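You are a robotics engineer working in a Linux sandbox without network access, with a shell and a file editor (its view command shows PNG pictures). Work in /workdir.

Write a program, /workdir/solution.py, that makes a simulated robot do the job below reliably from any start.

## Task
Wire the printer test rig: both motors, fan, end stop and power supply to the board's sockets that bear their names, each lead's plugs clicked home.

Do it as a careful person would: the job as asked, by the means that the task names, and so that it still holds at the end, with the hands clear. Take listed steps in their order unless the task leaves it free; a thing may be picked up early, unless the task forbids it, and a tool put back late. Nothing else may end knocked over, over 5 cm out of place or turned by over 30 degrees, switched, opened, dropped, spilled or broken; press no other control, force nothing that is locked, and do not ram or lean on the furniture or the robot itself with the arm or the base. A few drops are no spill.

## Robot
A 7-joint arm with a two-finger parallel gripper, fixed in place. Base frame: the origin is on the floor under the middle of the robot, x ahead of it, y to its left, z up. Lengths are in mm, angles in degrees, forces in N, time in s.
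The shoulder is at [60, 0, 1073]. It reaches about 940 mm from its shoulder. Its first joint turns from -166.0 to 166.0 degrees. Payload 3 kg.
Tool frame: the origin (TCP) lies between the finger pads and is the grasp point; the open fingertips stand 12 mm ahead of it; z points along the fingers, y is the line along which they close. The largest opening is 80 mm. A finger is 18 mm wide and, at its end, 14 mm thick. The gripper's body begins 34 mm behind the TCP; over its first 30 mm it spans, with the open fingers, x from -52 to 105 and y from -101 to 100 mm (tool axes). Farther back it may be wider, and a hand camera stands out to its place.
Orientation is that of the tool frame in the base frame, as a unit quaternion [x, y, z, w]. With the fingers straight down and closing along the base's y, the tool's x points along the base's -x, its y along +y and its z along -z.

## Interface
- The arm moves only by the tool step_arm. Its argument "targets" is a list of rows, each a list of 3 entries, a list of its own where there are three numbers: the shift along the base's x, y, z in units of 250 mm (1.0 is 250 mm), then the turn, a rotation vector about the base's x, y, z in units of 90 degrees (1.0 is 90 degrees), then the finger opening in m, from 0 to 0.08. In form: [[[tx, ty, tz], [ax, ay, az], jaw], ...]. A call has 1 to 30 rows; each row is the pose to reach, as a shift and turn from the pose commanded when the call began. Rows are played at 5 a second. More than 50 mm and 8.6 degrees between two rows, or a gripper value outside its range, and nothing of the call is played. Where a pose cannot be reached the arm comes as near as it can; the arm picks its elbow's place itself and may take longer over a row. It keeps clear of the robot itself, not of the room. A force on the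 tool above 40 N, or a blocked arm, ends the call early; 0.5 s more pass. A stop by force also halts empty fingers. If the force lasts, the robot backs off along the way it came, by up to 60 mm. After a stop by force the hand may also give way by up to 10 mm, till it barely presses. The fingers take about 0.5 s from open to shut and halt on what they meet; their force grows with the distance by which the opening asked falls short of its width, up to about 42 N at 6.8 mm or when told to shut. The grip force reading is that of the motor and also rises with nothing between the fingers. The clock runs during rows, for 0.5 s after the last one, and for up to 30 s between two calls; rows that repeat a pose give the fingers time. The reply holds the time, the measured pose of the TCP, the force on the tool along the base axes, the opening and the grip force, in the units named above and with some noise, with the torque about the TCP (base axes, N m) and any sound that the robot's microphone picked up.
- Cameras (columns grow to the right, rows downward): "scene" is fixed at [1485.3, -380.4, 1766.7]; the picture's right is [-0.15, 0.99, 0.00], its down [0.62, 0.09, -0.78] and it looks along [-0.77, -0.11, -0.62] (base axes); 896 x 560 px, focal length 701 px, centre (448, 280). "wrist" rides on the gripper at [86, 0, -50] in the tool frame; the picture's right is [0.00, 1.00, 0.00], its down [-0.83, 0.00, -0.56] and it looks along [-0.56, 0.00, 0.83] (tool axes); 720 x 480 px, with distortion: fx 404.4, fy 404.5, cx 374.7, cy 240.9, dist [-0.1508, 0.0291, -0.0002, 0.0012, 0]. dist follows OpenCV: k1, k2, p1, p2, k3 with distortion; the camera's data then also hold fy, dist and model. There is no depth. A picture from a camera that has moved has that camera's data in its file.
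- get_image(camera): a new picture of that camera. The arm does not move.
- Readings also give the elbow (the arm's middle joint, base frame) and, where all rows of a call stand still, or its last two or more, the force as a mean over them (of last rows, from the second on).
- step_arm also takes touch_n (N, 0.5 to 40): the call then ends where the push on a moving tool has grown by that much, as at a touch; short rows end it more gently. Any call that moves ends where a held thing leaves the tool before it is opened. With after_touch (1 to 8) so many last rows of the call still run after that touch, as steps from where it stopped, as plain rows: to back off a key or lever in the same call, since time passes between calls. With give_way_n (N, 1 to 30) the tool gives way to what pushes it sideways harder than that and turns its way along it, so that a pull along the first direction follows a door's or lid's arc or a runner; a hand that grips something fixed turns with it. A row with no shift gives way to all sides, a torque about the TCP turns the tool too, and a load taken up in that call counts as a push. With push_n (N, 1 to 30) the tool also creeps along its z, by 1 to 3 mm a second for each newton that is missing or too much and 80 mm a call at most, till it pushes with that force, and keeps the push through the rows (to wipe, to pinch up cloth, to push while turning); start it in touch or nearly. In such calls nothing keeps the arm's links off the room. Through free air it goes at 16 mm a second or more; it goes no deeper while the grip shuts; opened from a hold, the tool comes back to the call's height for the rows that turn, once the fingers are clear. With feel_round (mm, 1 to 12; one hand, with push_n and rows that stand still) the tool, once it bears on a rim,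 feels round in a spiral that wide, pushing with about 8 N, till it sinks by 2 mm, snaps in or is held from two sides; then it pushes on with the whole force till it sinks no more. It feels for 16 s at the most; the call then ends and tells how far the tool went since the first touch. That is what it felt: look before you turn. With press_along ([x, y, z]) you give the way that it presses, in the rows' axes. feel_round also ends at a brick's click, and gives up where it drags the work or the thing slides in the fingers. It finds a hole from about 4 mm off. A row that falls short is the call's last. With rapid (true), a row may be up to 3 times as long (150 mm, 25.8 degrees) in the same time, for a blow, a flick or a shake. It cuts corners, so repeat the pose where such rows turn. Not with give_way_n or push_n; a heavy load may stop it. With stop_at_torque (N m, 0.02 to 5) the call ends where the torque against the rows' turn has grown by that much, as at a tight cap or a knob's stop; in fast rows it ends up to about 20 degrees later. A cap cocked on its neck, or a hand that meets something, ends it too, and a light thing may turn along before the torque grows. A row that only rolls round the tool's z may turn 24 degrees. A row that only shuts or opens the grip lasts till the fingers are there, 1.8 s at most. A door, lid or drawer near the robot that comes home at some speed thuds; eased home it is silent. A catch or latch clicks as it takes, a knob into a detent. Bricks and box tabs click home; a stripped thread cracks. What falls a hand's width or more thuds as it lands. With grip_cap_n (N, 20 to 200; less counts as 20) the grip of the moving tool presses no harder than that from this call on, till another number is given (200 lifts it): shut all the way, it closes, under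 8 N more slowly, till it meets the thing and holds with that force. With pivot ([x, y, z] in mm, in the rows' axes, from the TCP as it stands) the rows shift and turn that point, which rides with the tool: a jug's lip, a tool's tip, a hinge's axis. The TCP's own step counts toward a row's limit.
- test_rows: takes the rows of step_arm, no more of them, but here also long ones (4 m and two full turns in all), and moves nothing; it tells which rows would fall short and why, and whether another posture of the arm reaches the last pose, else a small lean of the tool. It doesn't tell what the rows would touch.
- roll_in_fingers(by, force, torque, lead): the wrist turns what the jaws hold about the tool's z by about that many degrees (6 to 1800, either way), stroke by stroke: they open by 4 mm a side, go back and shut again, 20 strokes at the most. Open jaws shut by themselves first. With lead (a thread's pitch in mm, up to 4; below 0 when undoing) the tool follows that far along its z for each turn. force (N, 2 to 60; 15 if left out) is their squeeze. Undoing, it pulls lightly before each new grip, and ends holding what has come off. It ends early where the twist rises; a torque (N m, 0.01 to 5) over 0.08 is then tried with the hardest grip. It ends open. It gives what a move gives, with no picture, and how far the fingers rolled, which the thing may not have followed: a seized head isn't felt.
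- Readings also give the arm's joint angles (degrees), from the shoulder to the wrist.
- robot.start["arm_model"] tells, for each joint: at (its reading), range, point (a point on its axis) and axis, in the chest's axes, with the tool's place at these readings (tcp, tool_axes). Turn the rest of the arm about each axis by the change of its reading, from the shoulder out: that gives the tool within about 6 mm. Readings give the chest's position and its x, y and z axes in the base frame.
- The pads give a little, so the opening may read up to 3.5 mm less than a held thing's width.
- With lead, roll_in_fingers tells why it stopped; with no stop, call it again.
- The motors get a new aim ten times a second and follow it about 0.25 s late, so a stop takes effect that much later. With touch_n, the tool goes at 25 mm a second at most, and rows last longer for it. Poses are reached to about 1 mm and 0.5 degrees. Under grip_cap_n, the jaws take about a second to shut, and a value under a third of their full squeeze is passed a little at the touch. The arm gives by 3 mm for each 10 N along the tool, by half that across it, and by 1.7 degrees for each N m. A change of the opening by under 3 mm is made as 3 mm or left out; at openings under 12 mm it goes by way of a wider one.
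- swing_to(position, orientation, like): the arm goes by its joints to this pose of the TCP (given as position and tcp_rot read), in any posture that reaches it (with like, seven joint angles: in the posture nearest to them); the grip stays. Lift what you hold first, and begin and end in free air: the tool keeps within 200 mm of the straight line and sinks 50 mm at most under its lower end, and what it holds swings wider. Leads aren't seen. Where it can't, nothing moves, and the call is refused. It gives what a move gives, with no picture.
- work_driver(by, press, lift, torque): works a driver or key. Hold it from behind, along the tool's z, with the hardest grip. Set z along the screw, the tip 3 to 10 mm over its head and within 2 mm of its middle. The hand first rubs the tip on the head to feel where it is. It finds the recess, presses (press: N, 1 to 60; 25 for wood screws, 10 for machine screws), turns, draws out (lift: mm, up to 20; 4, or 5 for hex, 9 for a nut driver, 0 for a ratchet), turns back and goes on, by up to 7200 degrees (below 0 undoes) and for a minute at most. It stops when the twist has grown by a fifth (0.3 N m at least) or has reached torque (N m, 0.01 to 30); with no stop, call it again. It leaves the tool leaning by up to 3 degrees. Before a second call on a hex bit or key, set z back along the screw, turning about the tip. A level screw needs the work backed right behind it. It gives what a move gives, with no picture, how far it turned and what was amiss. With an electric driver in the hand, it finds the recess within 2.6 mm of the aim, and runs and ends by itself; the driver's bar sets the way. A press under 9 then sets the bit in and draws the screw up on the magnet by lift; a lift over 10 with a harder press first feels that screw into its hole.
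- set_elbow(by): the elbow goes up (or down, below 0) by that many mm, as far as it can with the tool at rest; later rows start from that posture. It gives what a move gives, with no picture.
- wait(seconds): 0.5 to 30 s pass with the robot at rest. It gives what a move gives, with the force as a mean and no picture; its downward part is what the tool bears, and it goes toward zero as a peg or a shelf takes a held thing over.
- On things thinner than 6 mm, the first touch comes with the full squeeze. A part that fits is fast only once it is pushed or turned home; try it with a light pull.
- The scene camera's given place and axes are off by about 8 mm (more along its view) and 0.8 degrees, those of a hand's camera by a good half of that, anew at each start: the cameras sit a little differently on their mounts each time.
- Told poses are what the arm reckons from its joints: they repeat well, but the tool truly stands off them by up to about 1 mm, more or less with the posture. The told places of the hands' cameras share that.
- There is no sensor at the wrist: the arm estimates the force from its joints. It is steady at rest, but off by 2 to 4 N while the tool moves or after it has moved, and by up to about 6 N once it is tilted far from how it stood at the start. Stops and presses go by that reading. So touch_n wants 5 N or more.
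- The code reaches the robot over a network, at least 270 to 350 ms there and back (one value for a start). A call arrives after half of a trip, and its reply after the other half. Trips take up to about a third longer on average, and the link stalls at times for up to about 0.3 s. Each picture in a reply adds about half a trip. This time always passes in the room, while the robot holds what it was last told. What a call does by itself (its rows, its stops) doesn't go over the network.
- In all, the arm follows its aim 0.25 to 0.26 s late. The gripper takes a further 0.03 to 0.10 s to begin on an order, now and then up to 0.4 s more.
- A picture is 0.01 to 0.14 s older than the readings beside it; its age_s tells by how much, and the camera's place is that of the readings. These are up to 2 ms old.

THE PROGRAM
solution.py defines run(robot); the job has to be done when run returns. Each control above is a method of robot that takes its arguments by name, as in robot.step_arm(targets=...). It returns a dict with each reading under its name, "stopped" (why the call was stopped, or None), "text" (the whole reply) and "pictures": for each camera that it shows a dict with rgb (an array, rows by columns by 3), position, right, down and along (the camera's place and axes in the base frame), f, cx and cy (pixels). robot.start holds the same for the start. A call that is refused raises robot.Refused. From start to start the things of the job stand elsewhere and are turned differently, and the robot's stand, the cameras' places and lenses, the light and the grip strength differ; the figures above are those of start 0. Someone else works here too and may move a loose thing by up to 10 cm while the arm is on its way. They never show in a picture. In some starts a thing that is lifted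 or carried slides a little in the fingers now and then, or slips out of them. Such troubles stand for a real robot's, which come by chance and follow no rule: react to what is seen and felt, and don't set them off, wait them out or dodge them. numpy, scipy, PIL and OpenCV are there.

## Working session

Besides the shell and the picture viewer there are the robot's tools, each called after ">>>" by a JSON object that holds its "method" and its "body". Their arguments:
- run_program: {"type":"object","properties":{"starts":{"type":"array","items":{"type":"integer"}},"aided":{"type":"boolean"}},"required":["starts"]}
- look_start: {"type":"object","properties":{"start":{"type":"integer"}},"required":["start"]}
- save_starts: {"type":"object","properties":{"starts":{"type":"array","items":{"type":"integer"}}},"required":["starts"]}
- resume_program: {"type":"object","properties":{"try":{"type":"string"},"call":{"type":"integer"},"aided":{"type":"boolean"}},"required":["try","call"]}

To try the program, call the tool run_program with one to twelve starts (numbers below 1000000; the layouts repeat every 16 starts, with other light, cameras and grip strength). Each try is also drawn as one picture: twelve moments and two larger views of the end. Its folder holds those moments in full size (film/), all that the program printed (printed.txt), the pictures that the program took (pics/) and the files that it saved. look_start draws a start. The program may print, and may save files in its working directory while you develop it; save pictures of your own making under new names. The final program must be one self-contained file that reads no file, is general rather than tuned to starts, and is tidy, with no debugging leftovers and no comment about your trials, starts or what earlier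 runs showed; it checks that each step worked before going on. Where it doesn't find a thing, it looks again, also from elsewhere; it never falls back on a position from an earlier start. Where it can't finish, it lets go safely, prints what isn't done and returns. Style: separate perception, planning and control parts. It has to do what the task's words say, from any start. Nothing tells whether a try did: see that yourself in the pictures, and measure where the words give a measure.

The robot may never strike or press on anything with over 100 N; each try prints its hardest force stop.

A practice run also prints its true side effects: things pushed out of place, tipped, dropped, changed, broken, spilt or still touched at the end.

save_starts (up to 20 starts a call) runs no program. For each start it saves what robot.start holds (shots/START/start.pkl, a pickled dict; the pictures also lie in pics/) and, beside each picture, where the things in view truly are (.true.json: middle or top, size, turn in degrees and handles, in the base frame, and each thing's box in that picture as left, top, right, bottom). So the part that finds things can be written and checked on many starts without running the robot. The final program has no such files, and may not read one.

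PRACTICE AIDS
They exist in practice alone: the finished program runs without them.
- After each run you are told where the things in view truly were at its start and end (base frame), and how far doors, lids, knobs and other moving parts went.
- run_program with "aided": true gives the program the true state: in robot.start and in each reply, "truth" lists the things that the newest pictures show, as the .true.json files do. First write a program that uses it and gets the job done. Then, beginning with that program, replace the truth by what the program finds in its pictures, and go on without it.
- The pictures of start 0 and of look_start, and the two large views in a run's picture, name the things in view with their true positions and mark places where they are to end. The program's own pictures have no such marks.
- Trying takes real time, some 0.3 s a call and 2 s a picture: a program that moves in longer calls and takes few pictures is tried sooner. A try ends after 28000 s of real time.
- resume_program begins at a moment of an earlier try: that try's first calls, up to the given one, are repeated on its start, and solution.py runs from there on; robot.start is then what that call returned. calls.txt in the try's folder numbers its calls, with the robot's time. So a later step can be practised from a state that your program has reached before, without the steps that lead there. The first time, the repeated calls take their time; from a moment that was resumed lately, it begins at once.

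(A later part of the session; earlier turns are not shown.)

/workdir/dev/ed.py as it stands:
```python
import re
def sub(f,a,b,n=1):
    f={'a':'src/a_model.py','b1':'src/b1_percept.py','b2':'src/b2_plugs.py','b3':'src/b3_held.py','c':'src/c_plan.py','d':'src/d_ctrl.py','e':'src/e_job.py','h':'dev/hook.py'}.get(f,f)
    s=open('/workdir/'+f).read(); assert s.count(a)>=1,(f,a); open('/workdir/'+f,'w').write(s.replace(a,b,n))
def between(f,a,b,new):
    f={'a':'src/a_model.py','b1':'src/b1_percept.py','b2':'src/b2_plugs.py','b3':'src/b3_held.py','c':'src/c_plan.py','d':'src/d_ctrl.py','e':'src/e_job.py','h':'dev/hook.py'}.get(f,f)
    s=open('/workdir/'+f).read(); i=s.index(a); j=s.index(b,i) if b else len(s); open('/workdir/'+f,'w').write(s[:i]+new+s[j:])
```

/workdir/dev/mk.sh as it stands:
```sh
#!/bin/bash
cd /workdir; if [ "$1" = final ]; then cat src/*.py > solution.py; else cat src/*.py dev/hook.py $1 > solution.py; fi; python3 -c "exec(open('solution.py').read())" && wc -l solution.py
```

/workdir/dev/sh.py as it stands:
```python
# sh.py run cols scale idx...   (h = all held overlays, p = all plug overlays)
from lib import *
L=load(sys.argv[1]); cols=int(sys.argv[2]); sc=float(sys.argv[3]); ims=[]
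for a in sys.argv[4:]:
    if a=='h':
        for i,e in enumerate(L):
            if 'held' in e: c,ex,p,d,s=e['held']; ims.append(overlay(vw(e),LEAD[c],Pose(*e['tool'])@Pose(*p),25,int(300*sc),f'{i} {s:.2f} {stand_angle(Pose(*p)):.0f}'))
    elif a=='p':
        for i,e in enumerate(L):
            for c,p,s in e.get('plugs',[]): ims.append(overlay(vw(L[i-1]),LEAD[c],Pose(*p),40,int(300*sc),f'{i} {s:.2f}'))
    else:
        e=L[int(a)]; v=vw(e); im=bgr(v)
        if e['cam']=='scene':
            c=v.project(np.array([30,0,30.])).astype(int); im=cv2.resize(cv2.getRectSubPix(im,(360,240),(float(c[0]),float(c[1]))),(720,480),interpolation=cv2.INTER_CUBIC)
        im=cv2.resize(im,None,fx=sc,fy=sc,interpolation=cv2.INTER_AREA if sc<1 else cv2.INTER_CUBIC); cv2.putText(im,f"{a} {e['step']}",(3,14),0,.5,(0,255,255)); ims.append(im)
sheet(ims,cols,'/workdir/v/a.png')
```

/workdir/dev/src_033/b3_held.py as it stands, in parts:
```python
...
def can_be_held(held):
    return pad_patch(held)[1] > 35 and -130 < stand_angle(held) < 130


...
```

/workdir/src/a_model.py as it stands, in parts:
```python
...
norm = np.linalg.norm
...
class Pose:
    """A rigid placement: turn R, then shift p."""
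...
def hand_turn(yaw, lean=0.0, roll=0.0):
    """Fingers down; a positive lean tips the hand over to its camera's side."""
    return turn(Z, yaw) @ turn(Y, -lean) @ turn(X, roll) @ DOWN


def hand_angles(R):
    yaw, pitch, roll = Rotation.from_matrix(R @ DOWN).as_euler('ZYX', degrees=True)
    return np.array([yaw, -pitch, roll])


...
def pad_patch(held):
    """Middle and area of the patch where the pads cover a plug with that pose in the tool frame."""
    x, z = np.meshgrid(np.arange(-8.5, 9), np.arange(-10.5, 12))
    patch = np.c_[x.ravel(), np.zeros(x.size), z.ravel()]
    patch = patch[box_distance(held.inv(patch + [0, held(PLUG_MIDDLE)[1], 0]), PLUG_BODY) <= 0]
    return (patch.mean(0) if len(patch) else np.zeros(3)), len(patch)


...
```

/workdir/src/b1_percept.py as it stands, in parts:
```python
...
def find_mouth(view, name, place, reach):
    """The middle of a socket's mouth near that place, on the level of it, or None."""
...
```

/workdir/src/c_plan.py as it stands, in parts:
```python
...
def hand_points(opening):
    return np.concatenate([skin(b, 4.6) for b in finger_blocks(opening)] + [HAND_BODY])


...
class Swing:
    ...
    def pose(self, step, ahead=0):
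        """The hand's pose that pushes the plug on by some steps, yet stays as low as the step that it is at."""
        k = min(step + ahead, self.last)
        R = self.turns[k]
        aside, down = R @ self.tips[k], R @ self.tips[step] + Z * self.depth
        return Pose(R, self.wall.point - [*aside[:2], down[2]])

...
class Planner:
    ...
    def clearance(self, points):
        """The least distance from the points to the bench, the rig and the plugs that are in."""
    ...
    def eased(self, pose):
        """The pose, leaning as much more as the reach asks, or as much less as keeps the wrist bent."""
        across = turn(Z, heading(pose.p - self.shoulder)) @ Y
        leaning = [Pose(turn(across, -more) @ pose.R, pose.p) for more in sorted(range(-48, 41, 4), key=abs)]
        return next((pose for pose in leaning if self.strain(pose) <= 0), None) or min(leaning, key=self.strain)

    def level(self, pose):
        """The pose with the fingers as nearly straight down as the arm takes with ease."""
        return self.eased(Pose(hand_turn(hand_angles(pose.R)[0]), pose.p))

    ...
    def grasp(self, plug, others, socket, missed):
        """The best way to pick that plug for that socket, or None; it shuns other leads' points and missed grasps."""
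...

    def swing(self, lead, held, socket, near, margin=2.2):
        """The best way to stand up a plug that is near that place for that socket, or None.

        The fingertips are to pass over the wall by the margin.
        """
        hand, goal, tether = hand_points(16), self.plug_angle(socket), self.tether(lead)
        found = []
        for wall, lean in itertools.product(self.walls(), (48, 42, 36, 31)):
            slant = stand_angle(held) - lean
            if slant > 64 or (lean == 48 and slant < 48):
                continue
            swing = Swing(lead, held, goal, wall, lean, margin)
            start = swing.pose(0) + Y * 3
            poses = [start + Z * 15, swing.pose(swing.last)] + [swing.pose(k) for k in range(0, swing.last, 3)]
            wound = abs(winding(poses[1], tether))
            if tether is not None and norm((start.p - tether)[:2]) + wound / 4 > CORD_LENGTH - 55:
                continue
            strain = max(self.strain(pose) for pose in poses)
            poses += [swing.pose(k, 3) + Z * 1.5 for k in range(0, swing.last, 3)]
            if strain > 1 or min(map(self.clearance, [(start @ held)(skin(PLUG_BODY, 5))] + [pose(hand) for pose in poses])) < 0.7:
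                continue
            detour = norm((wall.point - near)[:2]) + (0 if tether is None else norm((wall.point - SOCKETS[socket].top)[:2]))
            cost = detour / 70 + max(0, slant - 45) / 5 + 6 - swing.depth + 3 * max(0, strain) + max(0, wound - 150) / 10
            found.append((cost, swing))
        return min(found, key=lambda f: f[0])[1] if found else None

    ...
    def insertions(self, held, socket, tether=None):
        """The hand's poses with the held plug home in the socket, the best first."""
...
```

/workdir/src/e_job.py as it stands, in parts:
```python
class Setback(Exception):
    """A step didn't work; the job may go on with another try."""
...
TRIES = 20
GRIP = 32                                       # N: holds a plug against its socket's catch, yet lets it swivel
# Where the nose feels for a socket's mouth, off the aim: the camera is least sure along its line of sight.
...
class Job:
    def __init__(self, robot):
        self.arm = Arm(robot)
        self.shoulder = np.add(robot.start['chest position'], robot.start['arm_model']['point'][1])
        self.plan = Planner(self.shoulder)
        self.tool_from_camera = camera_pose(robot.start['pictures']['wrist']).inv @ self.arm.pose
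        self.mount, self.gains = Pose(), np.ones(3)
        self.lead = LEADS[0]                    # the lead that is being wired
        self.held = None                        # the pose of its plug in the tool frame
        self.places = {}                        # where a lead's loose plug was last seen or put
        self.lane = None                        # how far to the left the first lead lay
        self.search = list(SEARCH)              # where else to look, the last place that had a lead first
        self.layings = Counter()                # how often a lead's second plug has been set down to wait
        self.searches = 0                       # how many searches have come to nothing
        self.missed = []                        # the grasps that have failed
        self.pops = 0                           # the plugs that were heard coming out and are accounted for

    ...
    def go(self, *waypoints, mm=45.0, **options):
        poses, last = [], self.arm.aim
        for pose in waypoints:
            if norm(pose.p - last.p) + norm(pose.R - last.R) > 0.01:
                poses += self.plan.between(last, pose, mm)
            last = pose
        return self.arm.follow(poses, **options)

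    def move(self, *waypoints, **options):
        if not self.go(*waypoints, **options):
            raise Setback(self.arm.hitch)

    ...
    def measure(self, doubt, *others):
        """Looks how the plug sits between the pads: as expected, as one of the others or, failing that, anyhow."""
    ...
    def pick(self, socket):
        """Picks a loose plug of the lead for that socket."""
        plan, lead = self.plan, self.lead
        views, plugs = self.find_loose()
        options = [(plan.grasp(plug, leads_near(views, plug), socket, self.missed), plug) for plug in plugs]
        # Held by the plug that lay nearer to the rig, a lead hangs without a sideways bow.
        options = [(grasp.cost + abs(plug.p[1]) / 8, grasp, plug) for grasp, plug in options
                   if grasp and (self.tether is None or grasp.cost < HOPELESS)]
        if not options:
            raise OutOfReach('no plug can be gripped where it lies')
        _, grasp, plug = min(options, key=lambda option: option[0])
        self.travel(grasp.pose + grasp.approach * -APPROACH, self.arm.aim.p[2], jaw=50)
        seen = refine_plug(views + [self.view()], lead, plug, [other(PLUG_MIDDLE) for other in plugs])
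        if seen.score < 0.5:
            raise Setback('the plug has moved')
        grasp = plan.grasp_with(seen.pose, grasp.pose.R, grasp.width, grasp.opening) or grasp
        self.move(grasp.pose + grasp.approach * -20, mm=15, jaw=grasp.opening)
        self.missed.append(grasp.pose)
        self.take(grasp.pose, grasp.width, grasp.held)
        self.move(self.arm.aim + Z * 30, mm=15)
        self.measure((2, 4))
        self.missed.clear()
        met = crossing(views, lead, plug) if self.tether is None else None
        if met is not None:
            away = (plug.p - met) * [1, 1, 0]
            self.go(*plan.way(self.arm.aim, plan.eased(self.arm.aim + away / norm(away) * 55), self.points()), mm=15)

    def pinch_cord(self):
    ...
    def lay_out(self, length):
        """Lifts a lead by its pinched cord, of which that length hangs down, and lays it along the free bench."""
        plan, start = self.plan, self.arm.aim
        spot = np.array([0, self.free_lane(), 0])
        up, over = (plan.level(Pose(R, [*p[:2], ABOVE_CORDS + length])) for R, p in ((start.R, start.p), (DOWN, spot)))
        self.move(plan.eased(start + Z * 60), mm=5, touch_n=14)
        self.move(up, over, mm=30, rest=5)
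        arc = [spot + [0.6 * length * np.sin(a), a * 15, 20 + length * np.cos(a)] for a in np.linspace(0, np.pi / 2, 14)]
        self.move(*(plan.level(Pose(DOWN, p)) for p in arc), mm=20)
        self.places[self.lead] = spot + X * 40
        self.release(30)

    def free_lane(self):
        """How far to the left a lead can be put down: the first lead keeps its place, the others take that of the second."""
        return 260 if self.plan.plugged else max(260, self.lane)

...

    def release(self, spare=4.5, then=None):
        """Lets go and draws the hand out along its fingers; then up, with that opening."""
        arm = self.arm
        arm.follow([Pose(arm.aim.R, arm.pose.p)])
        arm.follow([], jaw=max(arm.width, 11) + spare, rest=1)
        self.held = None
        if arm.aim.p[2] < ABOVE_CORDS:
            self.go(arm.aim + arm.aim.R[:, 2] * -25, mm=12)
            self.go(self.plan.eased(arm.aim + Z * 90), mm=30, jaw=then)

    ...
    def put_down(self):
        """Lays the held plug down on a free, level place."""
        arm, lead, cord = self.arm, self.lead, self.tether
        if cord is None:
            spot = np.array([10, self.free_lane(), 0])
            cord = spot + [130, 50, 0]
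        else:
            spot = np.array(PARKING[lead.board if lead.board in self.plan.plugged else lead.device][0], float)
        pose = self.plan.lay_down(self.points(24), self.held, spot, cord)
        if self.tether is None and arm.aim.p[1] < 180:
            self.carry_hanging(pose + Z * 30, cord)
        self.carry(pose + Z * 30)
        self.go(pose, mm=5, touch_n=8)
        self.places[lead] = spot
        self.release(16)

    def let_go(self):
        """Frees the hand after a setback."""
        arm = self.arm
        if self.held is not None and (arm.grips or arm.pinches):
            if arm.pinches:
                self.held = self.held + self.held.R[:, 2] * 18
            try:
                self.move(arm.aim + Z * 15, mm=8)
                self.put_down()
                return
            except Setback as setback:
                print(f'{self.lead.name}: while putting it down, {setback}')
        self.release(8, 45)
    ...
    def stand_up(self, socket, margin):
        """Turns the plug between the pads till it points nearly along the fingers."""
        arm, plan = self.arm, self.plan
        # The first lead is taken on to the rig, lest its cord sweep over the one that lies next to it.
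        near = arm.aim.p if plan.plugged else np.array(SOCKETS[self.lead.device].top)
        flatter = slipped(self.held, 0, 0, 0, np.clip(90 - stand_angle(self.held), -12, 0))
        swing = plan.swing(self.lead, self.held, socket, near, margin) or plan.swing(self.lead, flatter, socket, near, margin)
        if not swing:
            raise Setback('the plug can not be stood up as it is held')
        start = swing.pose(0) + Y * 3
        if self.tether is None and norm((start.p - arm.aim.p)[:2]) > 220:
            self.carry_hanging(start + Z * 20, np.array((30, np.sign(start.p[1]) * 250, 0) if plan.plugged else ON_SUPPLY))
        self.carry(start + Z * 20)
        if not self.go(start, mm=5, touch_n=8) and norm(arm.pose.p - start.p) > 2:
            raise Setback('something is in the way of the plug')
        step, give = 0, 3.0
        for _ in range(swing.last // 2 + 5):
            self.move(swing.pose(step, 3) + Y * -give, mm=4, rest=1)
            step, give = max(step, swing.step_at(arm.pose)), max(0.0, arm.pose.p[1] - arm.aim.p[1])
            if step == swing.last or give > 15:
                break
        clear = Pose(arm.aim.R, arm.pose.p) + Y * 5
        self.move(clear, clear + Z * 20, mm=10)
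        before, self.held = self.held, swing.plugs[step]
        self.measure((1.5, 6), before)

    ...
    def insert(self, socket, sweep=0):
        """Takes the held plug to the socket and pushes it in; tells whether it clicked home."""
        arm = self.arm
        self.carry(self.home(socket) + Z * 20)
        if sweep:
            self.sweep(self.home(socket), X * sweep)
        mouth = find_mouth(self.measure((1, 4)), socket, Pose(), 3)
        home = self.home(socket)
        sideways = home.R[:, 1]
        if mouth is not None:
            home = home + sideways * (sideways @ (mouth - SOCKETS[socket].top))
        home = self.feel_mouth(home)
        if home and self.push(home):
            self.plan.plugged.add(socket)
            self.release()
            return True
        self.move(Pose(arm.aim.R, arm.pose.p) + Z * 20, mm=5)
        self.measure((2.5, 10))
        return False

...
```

```bash
cd /workdir/dev; python3 sh.py 36.13 3 0.6 58 59 60; awk '$1>=293 && $1<=299' ../runs/036_start13/calls.log | cut -c1-170
```

```text
293 pick blue board X MOTOR 559.8 4  [   6.3 -482.8   43.8] [-29.5  -0.3  -0.1] F [1.2 0.5 1.3] 15.1 28.9 [-20.  40. -23.  85.  17.  58. -18.] | 
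294 stand_up blue board X MOTOR 567.0 29  [  29.3 -293.5  305.6] [89.6  0.1  0.1] F [ 2.1 -2.6  1.3] 15.1 28.5 [ -17.   14.   -6.   84.    2.   83. -114.] | 
296 stand_up blue board X MOTOR 573.4 25  [  -0.8 -105.4   56.5] [90.3 42.   0.1] F [-0.1 -0.2 -0.6] 15.1 28.9 [ -20.   20.    3.  116.   42.   67. -132.] | 
297 stand_up blue board X MOTOR 574.5 1  [  -0.9 -105.7   56.3] [90.1 41.9  0.1] F [-0.2 -0.1 -0.6] 15.1 29.2 [ -20.   20.    3.  116.   42.   67. -132.] | 
298 stand_up blue board X MOTOR 576.2 4 8 [  -0.9 -106.2   44.8] [90.1 41.9  0.3] F [-0.5  1.3  2.1] 15.1 28.9 [ -20.   21.    3.  116.   43.   66. -133.] | stopped in ro
299 None 577.5 2  [  -1.9 -105.5   59.7] [90.1 41.9  0.3] F [ 0.6  1.2 -0.8] 15.1 29.1 [ -20.   19.    3.  116.   42.   67. -132.] | 
```

View /workdir/v/a.png

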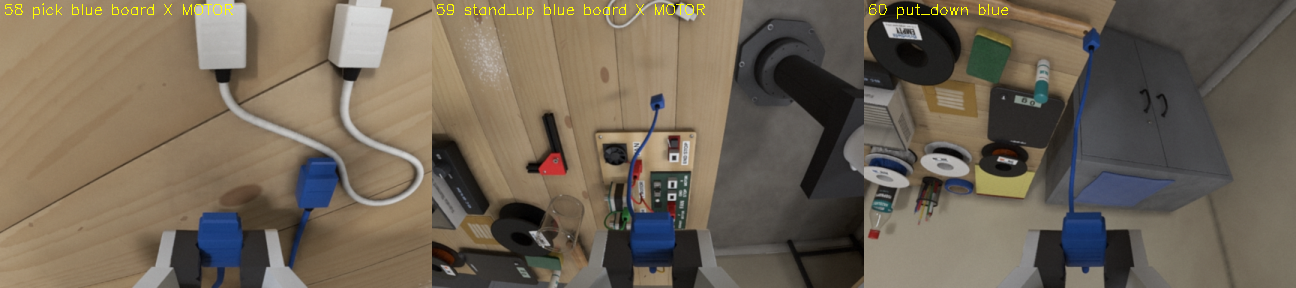

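```bash
cd /workdir/dev; cp -r ../src src_036; cat > e1.py <<'EOF'
from ed import *
sub('b3',"pad_patch(held)[1] > 35 and","pad_patch(held)[1] > 3 and")
sub('e',"""        self.measure((2, 4))
        self.missed.clear()
""","""        self.measure((2, 4))
        self.missed.clear()
        if pad_patch(self.held)[1] < min(FIRM, pad_patch(grasp.held)[1] - 30):
            self.go(grasp.pose, mm=5, touch_n=8)
            self.release(8)
            raise Setback('the plug has slid in the fingers')
""")
sub('e',"""GRIP = 32 ""","""FIRM = 95                                       # mm2: with less of it between the pads, a plug is picked again
GRIP = 32 """)
sub('e','''    def release(self, spare=4.5, then=None):
        """Lets go and draws the hand out along its fingers; then up, with that opening."""''','''    def release(self, spare=4.5, then=None, rise=90):
        """Lets go and draws the hand out along its fingers; then it rises, with that opening."""''')
sub('e',"self.go(self.plan.eased(arm.aim + Z * 90), mm=30, jaw=then)","self.go(self.plan.eased(arm.aim + Z * rise), mm=30, jaw=then)")
sub('e',"""            spot = np.array([10, self.free_lane(), 0])
            cord = spot + [130, 50, 0]""","""            spot = np.array([20, self.free_lane(), 0])
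            cord = spot + [120, 40, 0]""")
sub('e',"""        self.places[lead] = spot
        self.release(16)
""",'''        self.places[lead] = spot
        if self.tether is None:
            self.release(16, rise=25)
            self.shake_off()
        else:
            self.release(16)

    def shake_off(self):
        """Rocks the open hand, so that a cord slides off the ledge behind a pad; then it rises."""
        start = self.arm.aim
        yaw, low = hand_angles(start.R)[0], [*start.p[:2], max(start.p[2], 80)]
        poses = [self.plan.eased(Pose(hand_turn(yaw, 0, roll), low)) for roll in (0, 25, -25, 0)]
        poses = [pose for pose in poses if self.plan.clearance(pose(hand_points(80))) > 5]
        self.go(*poses, self.plan.level(start + Z * 70), jaw=80)
''')
sub('e',"""        self.places[self.lead] = spot + X * 40
        self.release(30)""","""        self.places[self.lead] = spot + X * 40
        self.release(30, rise=25)
        self.shake_off()""")
sub('e',"""        swing = plan.swing(self.lead, self.held, socket, near, margin) or plan.swing(self.lead, flatter, socket, near, margin)
        if not swing:""","""        swings = (plan.swing(self.lead, held, socket, near, margin, self.blocked) for held in (self.held, flatter))
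        swing = next(filter(None, swings), None)
        if not swing:""")
sub('e',"""        if not self.go(start, mm=5, touch_n=8) and norm(arm.pose.p - start.p) > 2:
            raise Setback('something is in the way of the plug')
        step, give""","""        if not self.go(start, mm=5, touch_n=8) and norm(arm.pose.p - start.p) > 2:
            self.blocked.append(swing.wall.point)
            self.move(start + Z * 25, mm=10)
            self.measure((2.5, 10))
            return
        self.blocked.clear()
        step, give""")
sub('e',"""        self.pops = 0  ""","""        self.blocked = []                       # the walls where something was in the way
        self.pops = 0  """)
sub('c',"def swing(self, lead, held, socket, near, margin=2.2):","def swing(self, lead, held, socket, near, margin=2.2, blocked=()):")
sub('c',"The fingertips are to pass over the wall by the margin.","The fingertips are to pass over the wall by the margin; walls that were found blocked come last.")
sub('c',"""            found.append((cost, swing))""","""            found.append((cost + sum(4 for point in blocked if norm(point - wall.point) < 1), swing))""")
sub('e',"""        mouth = find_mouth(self.measure((1, 4)), socket, Pose(), 3)
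        home = self.home(socket)""","""        mouth = find_mouth(self.measure((1, 4)), socket, Pose(), 3)
        if not self.plan.insertions(self.held, socket):
            return False
        home = self.home(socket)""")
EOF
python3 e1.py; cd ..; dev/mk.sh; cat src/b1_percept.py
```

```text
1963 solution.py


# ======================================================================================================
# Perception
# ======================================================================================================

BENCH_HEIGHT = 880                              # only where the search for the rig begins


def ramp(value, lo, hi):
    return np.clip((value - lo) / (hi - lo), 0, 1)


def camera_pose(picture):
    u, _, vt = np.linalg.svd(np.array([picture['right'], picture['down'], picture['along']]).T)
    return Pose(u @ vt, picture['position'])


class View:
    """A picture with its camera, placed in the working frame."""

    def __init__(self, picture, frame=Pose(), mount=Pose(), gains=(1, 1, 1)):
        self.told = camera_pose(picture)
        self.pose = frame.inv @ self.told @ mount
        self.focal = np.array([picture['f'], picture.get('fy', picture['f'])])
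        self.centre = np.array([picture['cx'], picture['cy']])
        self.dist = np.asarray(picture.get('dist', np.zeros(5)), float)
        self.rgb = np.asarray(picture['rgb'], np.float32) * np.float32(gains)
        self.size = np.array(self.rgb.shape[1::-1])
        self.maps = {}
        self.free = np.ones(self.rgb.shape[:2], np.float32)
        self.tool = None

    def add_hand(self, tool, opening):
        """Notes where the hand was, and that its fingers hide a part of the picture."""
        self.tool = tool
        links = [box(-12, 12, opening / 2, opening / 2 + 45, -45, -16) * [1, side, 1] for side in (1, -1)]
        for block in finger_blocks(opening) + links:
            outline = cv2.convexHull(np.int32(self.project(tool(skin(np.sort(block, axis=0), 8)))))
            cv2.fillConvexPoly(self.free, outline, 0)
        self.free = cv2.erode(self.free, np.ones((9, 9), np.uint8))

    def pixels_of(self, local):
        """Where points of the camera's own frame show."""
        x, y = (local[..., k] / np.maximum(local[..., 2], 1.0) for k in (0, 1))
        k1, k2, p1, p2, k3 = self.dist
        r = np.minimum(x * x + y * y, 2.5)
        gain = 1 + r * (k1 + r * (k2 + r * k3))
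        bent = [x * gain + 2 * p1 * x * y + p2 * (r + 2 * x * x), y * gain + p1 * (r + 2 * y * y) + 2 * p2 * x * y]
        return np.stack(bent, -1) * self.focal + self.centre

    def project(self, points):
        return self.pixels_of(self.pose.inv(points))

    def rays(self, pixels):
        matrix = np.array([[self.focal[0], 0, self.centre[0]], [0, self.focal[1], self.centre[1]], [0, 0, 1]])
        flat = cv2.undistortPointsIter(np.asarray(pixels, float).reshape(-1, 1, 2), matrix, self.dist, None, None,
                                       (cv2.TERM_CRITERIA_COUNT, 12, 0))[:, 0]
        rays = np.c_[flat, np.ones(len(flat))] @ self.pose.R.T
        return rays / norm(rays, axis=1, keepdims=True)

    def scale(self, point):
        """Pixels to the millimetre at that point."""
        return self.focal[0] / max(1.0, self.pose.inv(point)[2])

    def shows(self, points, border=5):
        pixels = self.project(points)
        return ((pixels > border) & (pixels < self.size - border)).all(-1)

    @staticmethod
    def read(image, pixels):
        flat = np.float32(pixels).reshape(-1, 2)
        padded = np.resize(flat, (len(flat) // 1000 + 1, 1000, 2))
        values = cv2.remap(image, padded, None, cv2.INTER_LINEAR).reshape(-1, *image.shape[2:])
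        return values[:len(flat)].reshape(pixels.shape[:-1] + image.shape[2:])

    def sample(self, image, points):
        return self.read(image, self.project(points))

    def colour(self, name):
        """How much each pixel looks like that colour, from 0 to 1."""
        if name not in self.maps:
            soft = cv2.GaussianBlur(self.rgb, (0, 0), 0.7)
            hue, _, value = cv2.split(cv2.cvtColor(soft, cv2.COLOR_RGB2HSV))
            vivid = (value - soft.min(2)) / (value + 6)
            light = value / np.median(value)

            def near(middle, half):
                return ramp(abs(wrap(hue - middle)), half + 6, half - 6)

            self.maps = {
                'red': near(358, 17) * ramp(vivid, 0.36, 0.58),
                'yellow': near(46, 14) * ramp(vivid, 0.54, 0.72),
                'green': near(130, 45) * ramp(vivid, 0.2, 0.4),
                'blue': near(220, 28) * ramp(vivid, 0.3, 0.52),
                'white': ramp(vivid, 0.25, 0.15) * ramp(light, 0.55, 0.8),
                'black': ramp(light, 0.5, 0.25) * ramp(vivid, 0.7, 0.45),
                'board': near(150, 50) * ramp(vivid, 0.1, 0.25) * ramp(light, 1.3, 0.9),
            }
            # Where a blue or green edge blurs into the wood, it looks white.
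            self.maps['white'] *= 1 - cv2.dilate(np.maximum(self.maps['blue'], self.maps['green']), np.ones((5, 5)))
        return self.maps[name]


# ---- the rig

def top_points(block, step, inset=0.0):
    x, y = (np.linspace(lo + inset, hi - inset, max(2, int((hi - lo) / step))) for lo, hi in block.T[:2])
    return np.stack(np.meshgrid(x, y, block[1, 2]), -1).reshape(-1, 3)


def rig_marks():
    """Points of the rig, in groups: the colour that they have and the group's weight."""
    def tops(colour):
        return np.concatenate([top_points(PARTS[n], 9, 1.5) for n, s in SOCKETS.items() if s.colour == colour])

    board = PARTS['board']
    around = top_points(board + [[-16, -16, 0], [16, 16, 0]], 12)
    return [('board', top_points(board, 14, 6), 1.5), ('board', around[box_distance(around, board) > 10], -1.0),
            ('red', tops('red'), 1.0), ('yellow', tops('yellow'), 1.0), ('white', tops('white'), 1.0),
            ('white', top_points(PARTS['supply'], 20, 5), 0.7), ('black', top_points(PARTS['fan'], 12, 5), 0.5)]


RIG_MARKS = rig_marks()


def rig_pose(x, y, z, yaw):
    return Pose(turn(Z, yaw), (x, y, z))


def rig_search(view, around, reach, steps, blur):
    """The best (x, y, z, yaw) of the rig on a grid, and its score."""
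    axes = [middle + np.arange(-half, half + 1e-6, step) for middle, half, step in zip(around, reach, steps)]
    places = np.stack(np.meshgrid(*axes[:3]), -1).reshape(-1, 1, 3)
    sigma = blur * view.scale(around[:3])
    maps = {name: cv2.GaussianBlur(view.colour(name), (0, 0), sigma) for name, _, _ in RIG_MARKS}
    scores = np.array([sum(weight * view.sample(maps[name], places + points @ turn(Z, yaw).T).mean(1)
                           for name, points, weight in RIG_MARKS) for yaw in axes[3]])
    i, j = np.unravel_index(np.argmax(scores), scores.shape)
    return np.r_[places[j, 0], axes[3][i]], scores[i, j]


def spot_rig(view):
    """The rig's rough (x, y, z, yaw) in the base frame from one picture, or None."""
    x, y = np.meshgrid(np.arange(-300, 1100, 5.0), np.arange(-1000, 1000, 5.0))
    plan = view.sample(view.colour('board'), np.stack([x, y, np.full_like(x, BENCH_HEIGHT + 15)], -1))
    plan = cv2.GaussianBlur(plan, (0, 0), 6) - cv2.GaussianBlur(plan, (0, 0), 16)
    found = []
    for _ in range(4):
        k = np.unravel_index(np.argmax(plan), plan.shape)
        guess, _ = rig_search(view, [x[k], y[k], BENCH_HEIGHT, 0], (32, 32, 0, 180), (8, 8, 1, 8), 5)
        found.append(rig_search(view, guess, (9, 9, 20, 6), (3, 3, 10, 2), 2))
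        plan[np.hypot(x - x[k], y - y[k]) < 90] = -1
    guess, score = max(found, key=lambda f: f[1])
    return guess if score > 2.7 else None


def find_mouth(view, name, place, reach):
    """The middle of a socket's mouth near that place, on the level of it, or None."""
    step, socket = 0.25, SOCKETS[name]
    def grid(half):
        return np.meshgrid(*(np.arange(-round(h / step), round(h / step) + 1) * step for h in half), indexing='ij')

    x, y = grid((7, 8.75))
    outside = np.maximum(abs(x) - socket.mouth[0] / 2, abs(y) - socket.mouth[1] / 2)
    template = np.float32(ramp(outside, -0.5, 0.8))
    x, y = grid((7 + reach, 8.75 + reach))
    points = place(np.stack([x, y, np.zeros_like(x)], -1) + socket.top)
    if not view.shows(points).all():
        return None
    mix = {'white': (0.3, 0.4, 0.3), 'red': (1, -0.7, 0), 'yellow': (0.5, 0.5, -0.9)}[socket.colour]
    match = cv2.matchTemplate(view.sample(view.rgb, points) @ np.float32(mix), template, cv2.TM_CCOEFF_NORMED)
    i, j = np.unravel_index(np.argmax(match), match.shape)
    if match[i, j] < 0.72 or not (0 < i < match.shape[0] - 1 and 0 < j < match.shape[1] - 1):
        return None
    shift = [k + (a - c) / (2 * (a - 2 * b + c)) for k, (a, b, c) in ((i, match[i - 1:i + 2, j]), (j, match[i, j - 1:j + 2]))]
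    return place(np.r_[np.array(shift) * step - reach, 0] + socket.top)


def survey_rig(pictures, guess):
    """The rig's frame, the hand camera's error on its mount and its colour gains; None if they don't fit."""
    views = [View(picture) for picture in pictures]
    places = [rig_pose(*rig_search(view, guess, (24, 24, 12, 3), (3, 3, 12, 1.5), 2)[0]) for view in views]
    state = np.r_[guess, np.zeros(6)]
    for reach in (7, 3):
        seen = []
        for view, place in zip(views, places):
            for name, socket in SOCKETS.items():
                mouth = find_mouth(view, name, place, reach)
                if mouth is not None:
                    seen.append((view, socket, view.project(mouth)))
        if len(seen) < 4 * len(views):
            return None

        def misses(s):
            rig, mount = rig_pose(*s[:4]), Pose.of(s[4:])
            return np.concatenate([view.pixels_of((view.told @ mount).inv(rig(socket.top))) - pixel
                                   for view, socket, pixel in seen] + [s[4:7] / 30, s[7:] / 3])

        fit = least_squares(misses, state, loss='soft_l1', f_scale=0.4)
        state = fit.x
        places = [rig_pose(*state[:4])] * len(views)
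        for view in views:
            view.pose = view.told @ Pose.of(state[4:])
    if np.median(abs(fit.fun)) > 0.6:
        return None
    rims = [view.sample(view.rgb, places[0](socket.top + np.array([[-5.8, 0, 0], [5.8, 0, 0]])))
            for view, socket, _ in seen if socket.colour == 'white']
    rims = np.concatenate(rims)
    tint = np.median(rims / rims.mean(1, keepdims=True), 0)
    return places[0], Pose.of(state[4:]), 1 / tint
```

```bash
cd /workdir; cat src/b2_plugs.py
```

```text
# ---- loose plugs

Sighting = namedtuple('Sighting', 'pose score')

LOOKALIKES = {colour: [PARTS[n] for n, s in SOCKETS.items() if s.colour == colour] for colour in ('red', 'yellow', 'white')}
LOOKALIKES['red'] += [PARTS['switch board']]
LOOKALIKES['white'] += [PARTS[n] for n in ('supply', 'left motor', 'right motor', 'heat sinks')] + LABELS
LOOKALIKES['green'] = [PARTS['board']] + [PARTS[n] + [[39, -2, 0], [2, 2, 2]] for n in ('left motor', 'right motor')]
LOOKALIKES['blue'] = []


def first_hit(origin, rays, blocks):
    """How far each ray goes till it meets one of the boxes."""
    hit = np.full(len(rays), np.inf)
    for block in blocks:
        t = (block[:, None] - origin) / np.where(rays == 0, 1e-9, rays)
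        near, far = t.min(0).max(1), t.max(0).min(1)
        hit = np.minimum(hit, np.where((near < far) & (near > 0), near, np.inf))
    return hit


def ends_on_lookalike(origin, rays, colour):
    """Which rays end on a part of the rig that has a lead's colour."""
    alike = first_hit(origin, rays, [block + [[-1], [1]] for block in LOOKALIKES[colour]])
    return np.isfinite(alike) & (alike <= first_hit(origin, rays, PARTS.values()))


def halves(pixels):
    """The middles of a patch's two halves, for two plugs that lie side by side."""
    spread = pixels - pixels.mean(0)
    side = spread @ np.linalg.eigh(spread.T @ spread)[1][:, 1] > 0
    return [pixels[side].mean(0), pixels[~side].mean(0)]


def blobs(view, colour, height=20, blocks=()):
    """Rays to the patches of that colour, outside the blocks, that have a plug's size at that height; cords are too thin."""
    ahead = view.pose.R[:, 2]
    scale = view.scale(view.pose.p + ahead * (view.pose.p[2] - height) / max(0.4, -ahead[2]))
    disc = cv2.getStructuringElement(cv2.MORPH_ELLIPSE, (int(3.3 * scale) * 2 + 1,) * 2)
    mask = cv2.morphologyEx(np.uint8(view.colour(colour) * view.free > 0.5), cv2.MORPH_CLOSE, np.ones((3, 3), np.uint8))
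    for block in blocks:
        if view.shows(corners(block), -150).all():
            cv2.fillConvexPoly(mask, cv2.convexHull(np.int32(view.project(corners(block)))), 0)
    count, labels = cv2.connectedComponents(cv2.morphologyEx(mask, cv2.MORPH_OPEN, disc))
    middles = []
    for label in range(1, count):
        pixels = np.argwhere(labels == label)[:, ::-1]
        area = len(pixels) / scale ** 2
        if 50 < area < 1800:
            middles.append(pixels.mean(0))
        if 600 < area < 1800:
            middles += halves(pixels)
    return view.rays(middles) if middles else np.zeros((0, 3))


def plug_places(views, colour):
    """Places above the bench where two views agree on a plug-sized patch of that colour."""
    rays = [np.r_[blobs(view, colour), blobs(view, colour, blocks=LOOKALIKES[colour])] for view in views]
    found = []
    for i, j in itertools.combinations(range(len(views)), 2):
        a, b = views[i].pose.p, views[j].pose.p
        for u, v in itertools.product(rays[i], rays[j]):
            s, t = np.linalg.lstsq(np.c_[u, -v], b - a, rcond=None)[0]
            place, gap = (a + s * u + b + t * v) / 2, norm(a + s * u - b - t * v)
            inside = any(box_distance(place, block) < 2.5 for block in LOOKALIKES[colour] + [PARTS['board']])
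            if gap < 5 and min(s, t) > 60 and -8 < place[2] < 130 and not inside:
                found.append((gap - norm(a - b) / 50, place))
    places = []
    for _, place in sorted(found, key=lambda f: f[0]):
        if all(norm(place - other) > 8 for other in places) and colour_fill(views, colour, place) > 0.6:
            places.append(place)
    return places


def outline_distance(pixels, points):
    """About how far each pixel lies outside the convex outline of the points."""
    hull = points[cv2.convexHull(np.float32(points), returnPoints=False)[:, 0]]
    edges = np.roll(hull, -1, 0) - hull
    normals = edges[:, ::-1] * [1, -1] / (norm(edges, axis=1, keepdims=True) + 1e-9)
    return (normals @ pixels.T - (hull * normals).sum(1)[:, None]).max(0)


class PlugModel:
    """A plug as it shows, in convex pieces with rounded edges: body, nose, black strain relief and the cord's beginning."""

    def __init__(self, lead):
        square = np.array([[1, 1], [1, -1], [-1, -1], [-1, 1]] * 2)
        ring = np.array([(turn(Z, angle) @ X)[:2] for angle in range(0, 360, 45)])
        w, t = np.array(lead.nose) * [0.46, 0.5] + [0.16, 0.1]
        pieces = [[(square * [7.5, 5.0], -0.5), (square * [7.5, 5.0], -19.4)],
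                  [(square[:4] * [w, t], -2), (square[:4] * [w, t], 5.95), (square * [w - 0.95, t - 0.95], 6.9)],
                  [(ring * 3.56, -19.7), (ring * 2.48, -25.7)],
                  [(square * 0.8, -26.6), (square * 0.8, -32)]]
        self.cores = np.array([[(x, y, z) for outline, z in piece for x, y in outline] for piece in pieces])
        self.radii = np.array([0.35, 0.0, 0.0, 0.9])
        self.colour = lead.colour


class Patch:
    """The part of a view round a place, short of the places beside it, for comparing with a plug's outline."""

    def __init__(self, view, place, model, mm, beside):
        self.view, self.model, self.scale = view, model, view.scale(place)
        self.soft = max(1.2, mm * self.scale)
        steps = np.arange(-27, 27.1, mm) * self.scale
        pixels = np.stack(np.meshgrid(steps, steps), -1).reshape(-1, 2)
        middle = view.project(place)
        self.pixels = pixels[norm(pixels, axis=1) < 27.1 * self.scale] + middle
        rays, origin = view.rays(self.pixels), view.pose.p
        usable = (first_hit(origin, rays, PARTS.values()) > norm(place - origin) - 6) & ~ends_on_lookalike(origin, rays, model.colour)
        for other in map(view.project, beside):
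            if norm(other - middle) > 15 * self.scale:
                usable &= norm(self.pixels - other, axis=1) > norm(self.pixels - middle, axis=1)
        self.weight = view.read(view.free, self.pixels) * usable
        self.colour, self.black = (view.read(view.colour(name), self.pixels) for name in (model.colour, 'black'))

    def draw(self, pose, grow=0.0):
        """Where the lead's colour and the black should show."""
        outlines = self.view.project(pose(self.model.cores))
        body, nose, relief, cord = (ramp(outline_distance(self.pixels, points) - (r + grow) * self.scale, self.soft, -self.soft)
                                    for points, r in zip(outlines, self.model.radii))
        solid = np.maximum(body, nose)
        if pose.R[:, 2] @ (pose.p - self.view.pose.p) > 0:
            return np.maximum(solid * (1 - relief), cord), relief * (1 - cord)
        return np.maximum(solid, cord * (1 - relief)), relief * (1 - solid)

    def misses(self, pose):
        colour, black = self.draw(pose)
        return np.r_[(colour - self.colour) * self.weight, 0.7 * black * (1 - self.black) * self.weight]

    def agreement(self, pose):
        """The share of the plug that is in sight, and how well its outline fits there (1 at best)."""
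        inner, wide = self.draw(pose, -0.5)[0], sum(self.draw(pose, 3.0))
        ring = np.clip(wide - sum(self.draw(pose, 0.7)), 0, 1) * self.weight
        seen = inner * self.weight
        return seen.sum() / (inner.sum() + 1), seen @ self.colour / (seen.sum() + 1) - ring @ self.colour / (ring.sum() + 1)


def plug_turns():
    """A coarse spread of the ways that a plug can be turned."""
    for dip, count in ((-30, 12), (0, 18), (25, 16), (50, 12), (75, 6)):
        for yaw, roll in itertools.product(np.arange(count) * 360 / count, (90, 45, 0, -45)):
            yield turn(Z, yaw) @ turn(Y, 90 + dip) @ turn(Z, roll)


PLUG_TURNS = list(plug_turns())


def settle(patches, pose, rounds):
    """The pose near that one whose outline fits the patches best, and what is left of the misfit."""
    middle = pose(PLUG_MIDDLE)

    def moved(six):
        R = turn(six[3:], 5) @ pose.R
        return Pose(R, middle + six[:3] - R @ PLUG_MIDDLE)

    def misses(six):
        trial = moved(six)
        sunk = min(0.0, trial(corners(PLUG_BODY))[:, 2].min() + 0.5)
        return np.concatenate([patch.misses(trial) for patch in patches] + [[sunk], six * 0.03])

    six, miss = np.zeros(6), misses(np.zeros(6))
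    for _ in range(rounds):
        slope = np.array([(misses(six + step) - miss) / 0.15 for step in np.eye(6) * 0.15])
        step = np.linalg.solve(slope @ slope.T + 0.3 * np.eye(6), -slope @ miss)
        tries = [(misses(six + step * k), six + step * k) for k in (2.0, 1.0, 0.4)]
        better, there = min(tries, key=lambda t: t[0] @ t[0])
        if better @ better > miss @ miss - 0.02:
            break
        miss, six = better, there
    return moved(six), miss @ miss


def refine_plug(views, lead, pose, beside):
    """A plug's pose from the views that show it, starting at that pose."""
    model, middle = PlugModel(lead), pose(PLUG_MIDDLE)
    patches = [Patch(view, middle, model, 0.6, beside) for view in views if view.shows(middle)]
    pose, _ = settle(patches, pose, 8)
    fits = [fit for share, fit in (patch.agreement(pose) for patch in patches) if share > 0.5]
    return Sighting(pose, (np.mean(fits) + min(fits)) / 2 if len(fits) > 1 else 0.0)


def fit_plug(views, lead, place, beside):
    """The plug at about that place, whichever way it is turned."""
    model = PlugModel(lead)
    patches = [Patch(view, place, model, 1.3, beside) for view in views if view.shows(place)]
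    poses = [Pose(R, place - R @ (PLUG_MIDDLE + Z)) for R in PLUG_TURNS]
    costs = [sum(norm(patch.misses(pose)) ** 2 for patch in patches) for pose in poses]
    starts = []
    for k in np.argsort(costs):
        if all(norm(poses[k].R[:, 2] - s.R[:, 2]) > 0.6 or abs(poses[k].R[:, 0] @ s.R[:, 0]) < 0.8 for s in starts):
            starts.append(poses[k])
            if len(starts) == 6:
                break
    pose, _ = min((settle(patches, start, 8) for start in starts), key=lambda fit: fit[1])
    return refine_plug(views, lead, pose, beside)


def find_plugs(views, lead, taken=()):
    """The loose plugs of that lead that the views show; those in the sockets named are left out."""
    known, places = [seated(name)(PLUG_MIDDLE) for name in taken], plug_places(views, lead.colour)[:10]
    sightings, found = [], []
    for place in places:
        if all(norm(place - other) > 14 for other in known + [s.pose(PLUG_MIDDLE) for s in sightings if s.score > 0.8]):
            sightings.append(fit_plug(views, lead, place, places))
    for sighting in sorted(sightings, key=lambda s: -s.score):
        middle = sighting.pose(PLUG_MIDDLE)
        if sighting.score > 0.66 and all(norm(middle - other) > 12 for other in known) and box_distance(middle, PARTS['board']) > 3.5:
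            found.append(sighting.pose)
            known.append(middle)
    return found[:2]


def colour_fill(views, colour, place):
    """How much of that colour the views show round a place."""
    ball = place + corners(box(-2.5, 2.5, -2.5, 2.5, -2.5, 2.5))
    return np.mean([view.sample(view.colour(colour), ball).mean() for view in views
                    if view.sample(view.free, place[None])[0] > 0.5] or [0])


def find_hanging(view, lead, expected):
    """Where the plug hangs that is expected at about that place and just that height."""
    rays = blobs(view, lead.colour, expected[2])
    places = view.pose.p + rays * (expected[2] - view.pose.p[2]) / rays[:, 2:]
    return min((place for place in places if norm(place - expected) < 50), key=lambda place: norm(place - expected), default=expected)


def lead_points(views, lead, block):
    """The points in a block that the views, or all but one in six of them, show in the lead's colour."""
    points = np.stack(np.meshgrid(*(np.arange(lo, hi, 2.0) for lo, hi in block.T)), -1).reshape(-1, 3)
    spare = np.full(len(points), len(views) // 6)
    for view in views:
        spare -= view.sample(cv2.dilate(view.colour(lead.colour), np.ones((2, 2))) * view.free, points) < 0.6
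        points, spare = points[spare >= 0], spare[spare >= 0]
    for view in views:
        spare -= ends_on_lookalike(view.pose.p, points - view.pose.p, lead.colour)
    return points[(spare >= 0) & np.all([box_distance(points, part) > 1 for part in PARTS.values()], 0)]


def leads_near(views, plug):
    """Points of cords and other plugs round a plug."""
    middle = plug(PLUG_MIDDLE)
    views = [view for view in views if view.sample(view.free, middle[None])[0] > 0.5]
    block = box(-40, 40, -40, 40, max(2 - middle[2], -14), 12) + middle
    points = np.concatenate([lead_points(views, lead, block) for lead in LEADS])
    points = points[box_distance(plug.inv(points), box(-8, 8, -5.5, 5.5, -34, 7)) > 3.5]
    for view in views:
        own = view.project(plug(corners(box(-8, 8, -5.5, 5.5, -20, 7))))
        points = points[outline_distance(view.project(points), own) > view.scale(middle)]
    return points


def crossing(views, lead, plug):
    """Where the cord of a plug on the bench meets another lead, or None."""
    block = box(-140, 140, -140, 140, 2.5, 3) + plug.p * [1, 1, 0]
    own = lead_points(views, lead, block)
    others = np.concatenate([lead_points(views, other, block) for other in LEADS if other != lead])
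    if not len(own) or not len(others):
        return None
    met = own[(KDTree(others).query(own)[0] < 4.5) & (norm(own - plug.p, axis=1) > 45)]
    return met.mean(0) if len(met) else None


def cord_stretches(points):
    """The middles and directions of the thin, straight stretches among a lead's points."""
    found = []
    for point in points[np.unique(np.round(points / 6), axis=0, return_index=True)[1]]:
        near = points[norm(points - point, axis=1) < 11]
        if len(near) > 8:
            spread, axes = np.linalg.eigh(np.cov(near.T))
            if spread[1] < 2.4 ** 2 and spread[2] > 4.2 ** 2:
                found.append((near.mean(0), axes[:, 2]))
    return found


def socket_state(views, lead, socket):
    """What the views show of a socket: 'filled' with a plug of the lead, 'empty', or 'hidden'."""
    body = seated(socket)(skin(box(-5, 5, -3, 3, -17, -6), 3))
    views = [view for view in views if view.shows(body).all() and view.sample(view.free, body).min() > 0.5]
    if sum(find_mouth(view, socket, Pose(), 2) is not None for view in views) > 1:
        return 'empty'
    fills = [view.sample(view.colour(lead.colour), body).mean() for view in views]
    return 'filled' if len(views) > 1 and np.median(fills) > 0.45 else 'hidden'
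```

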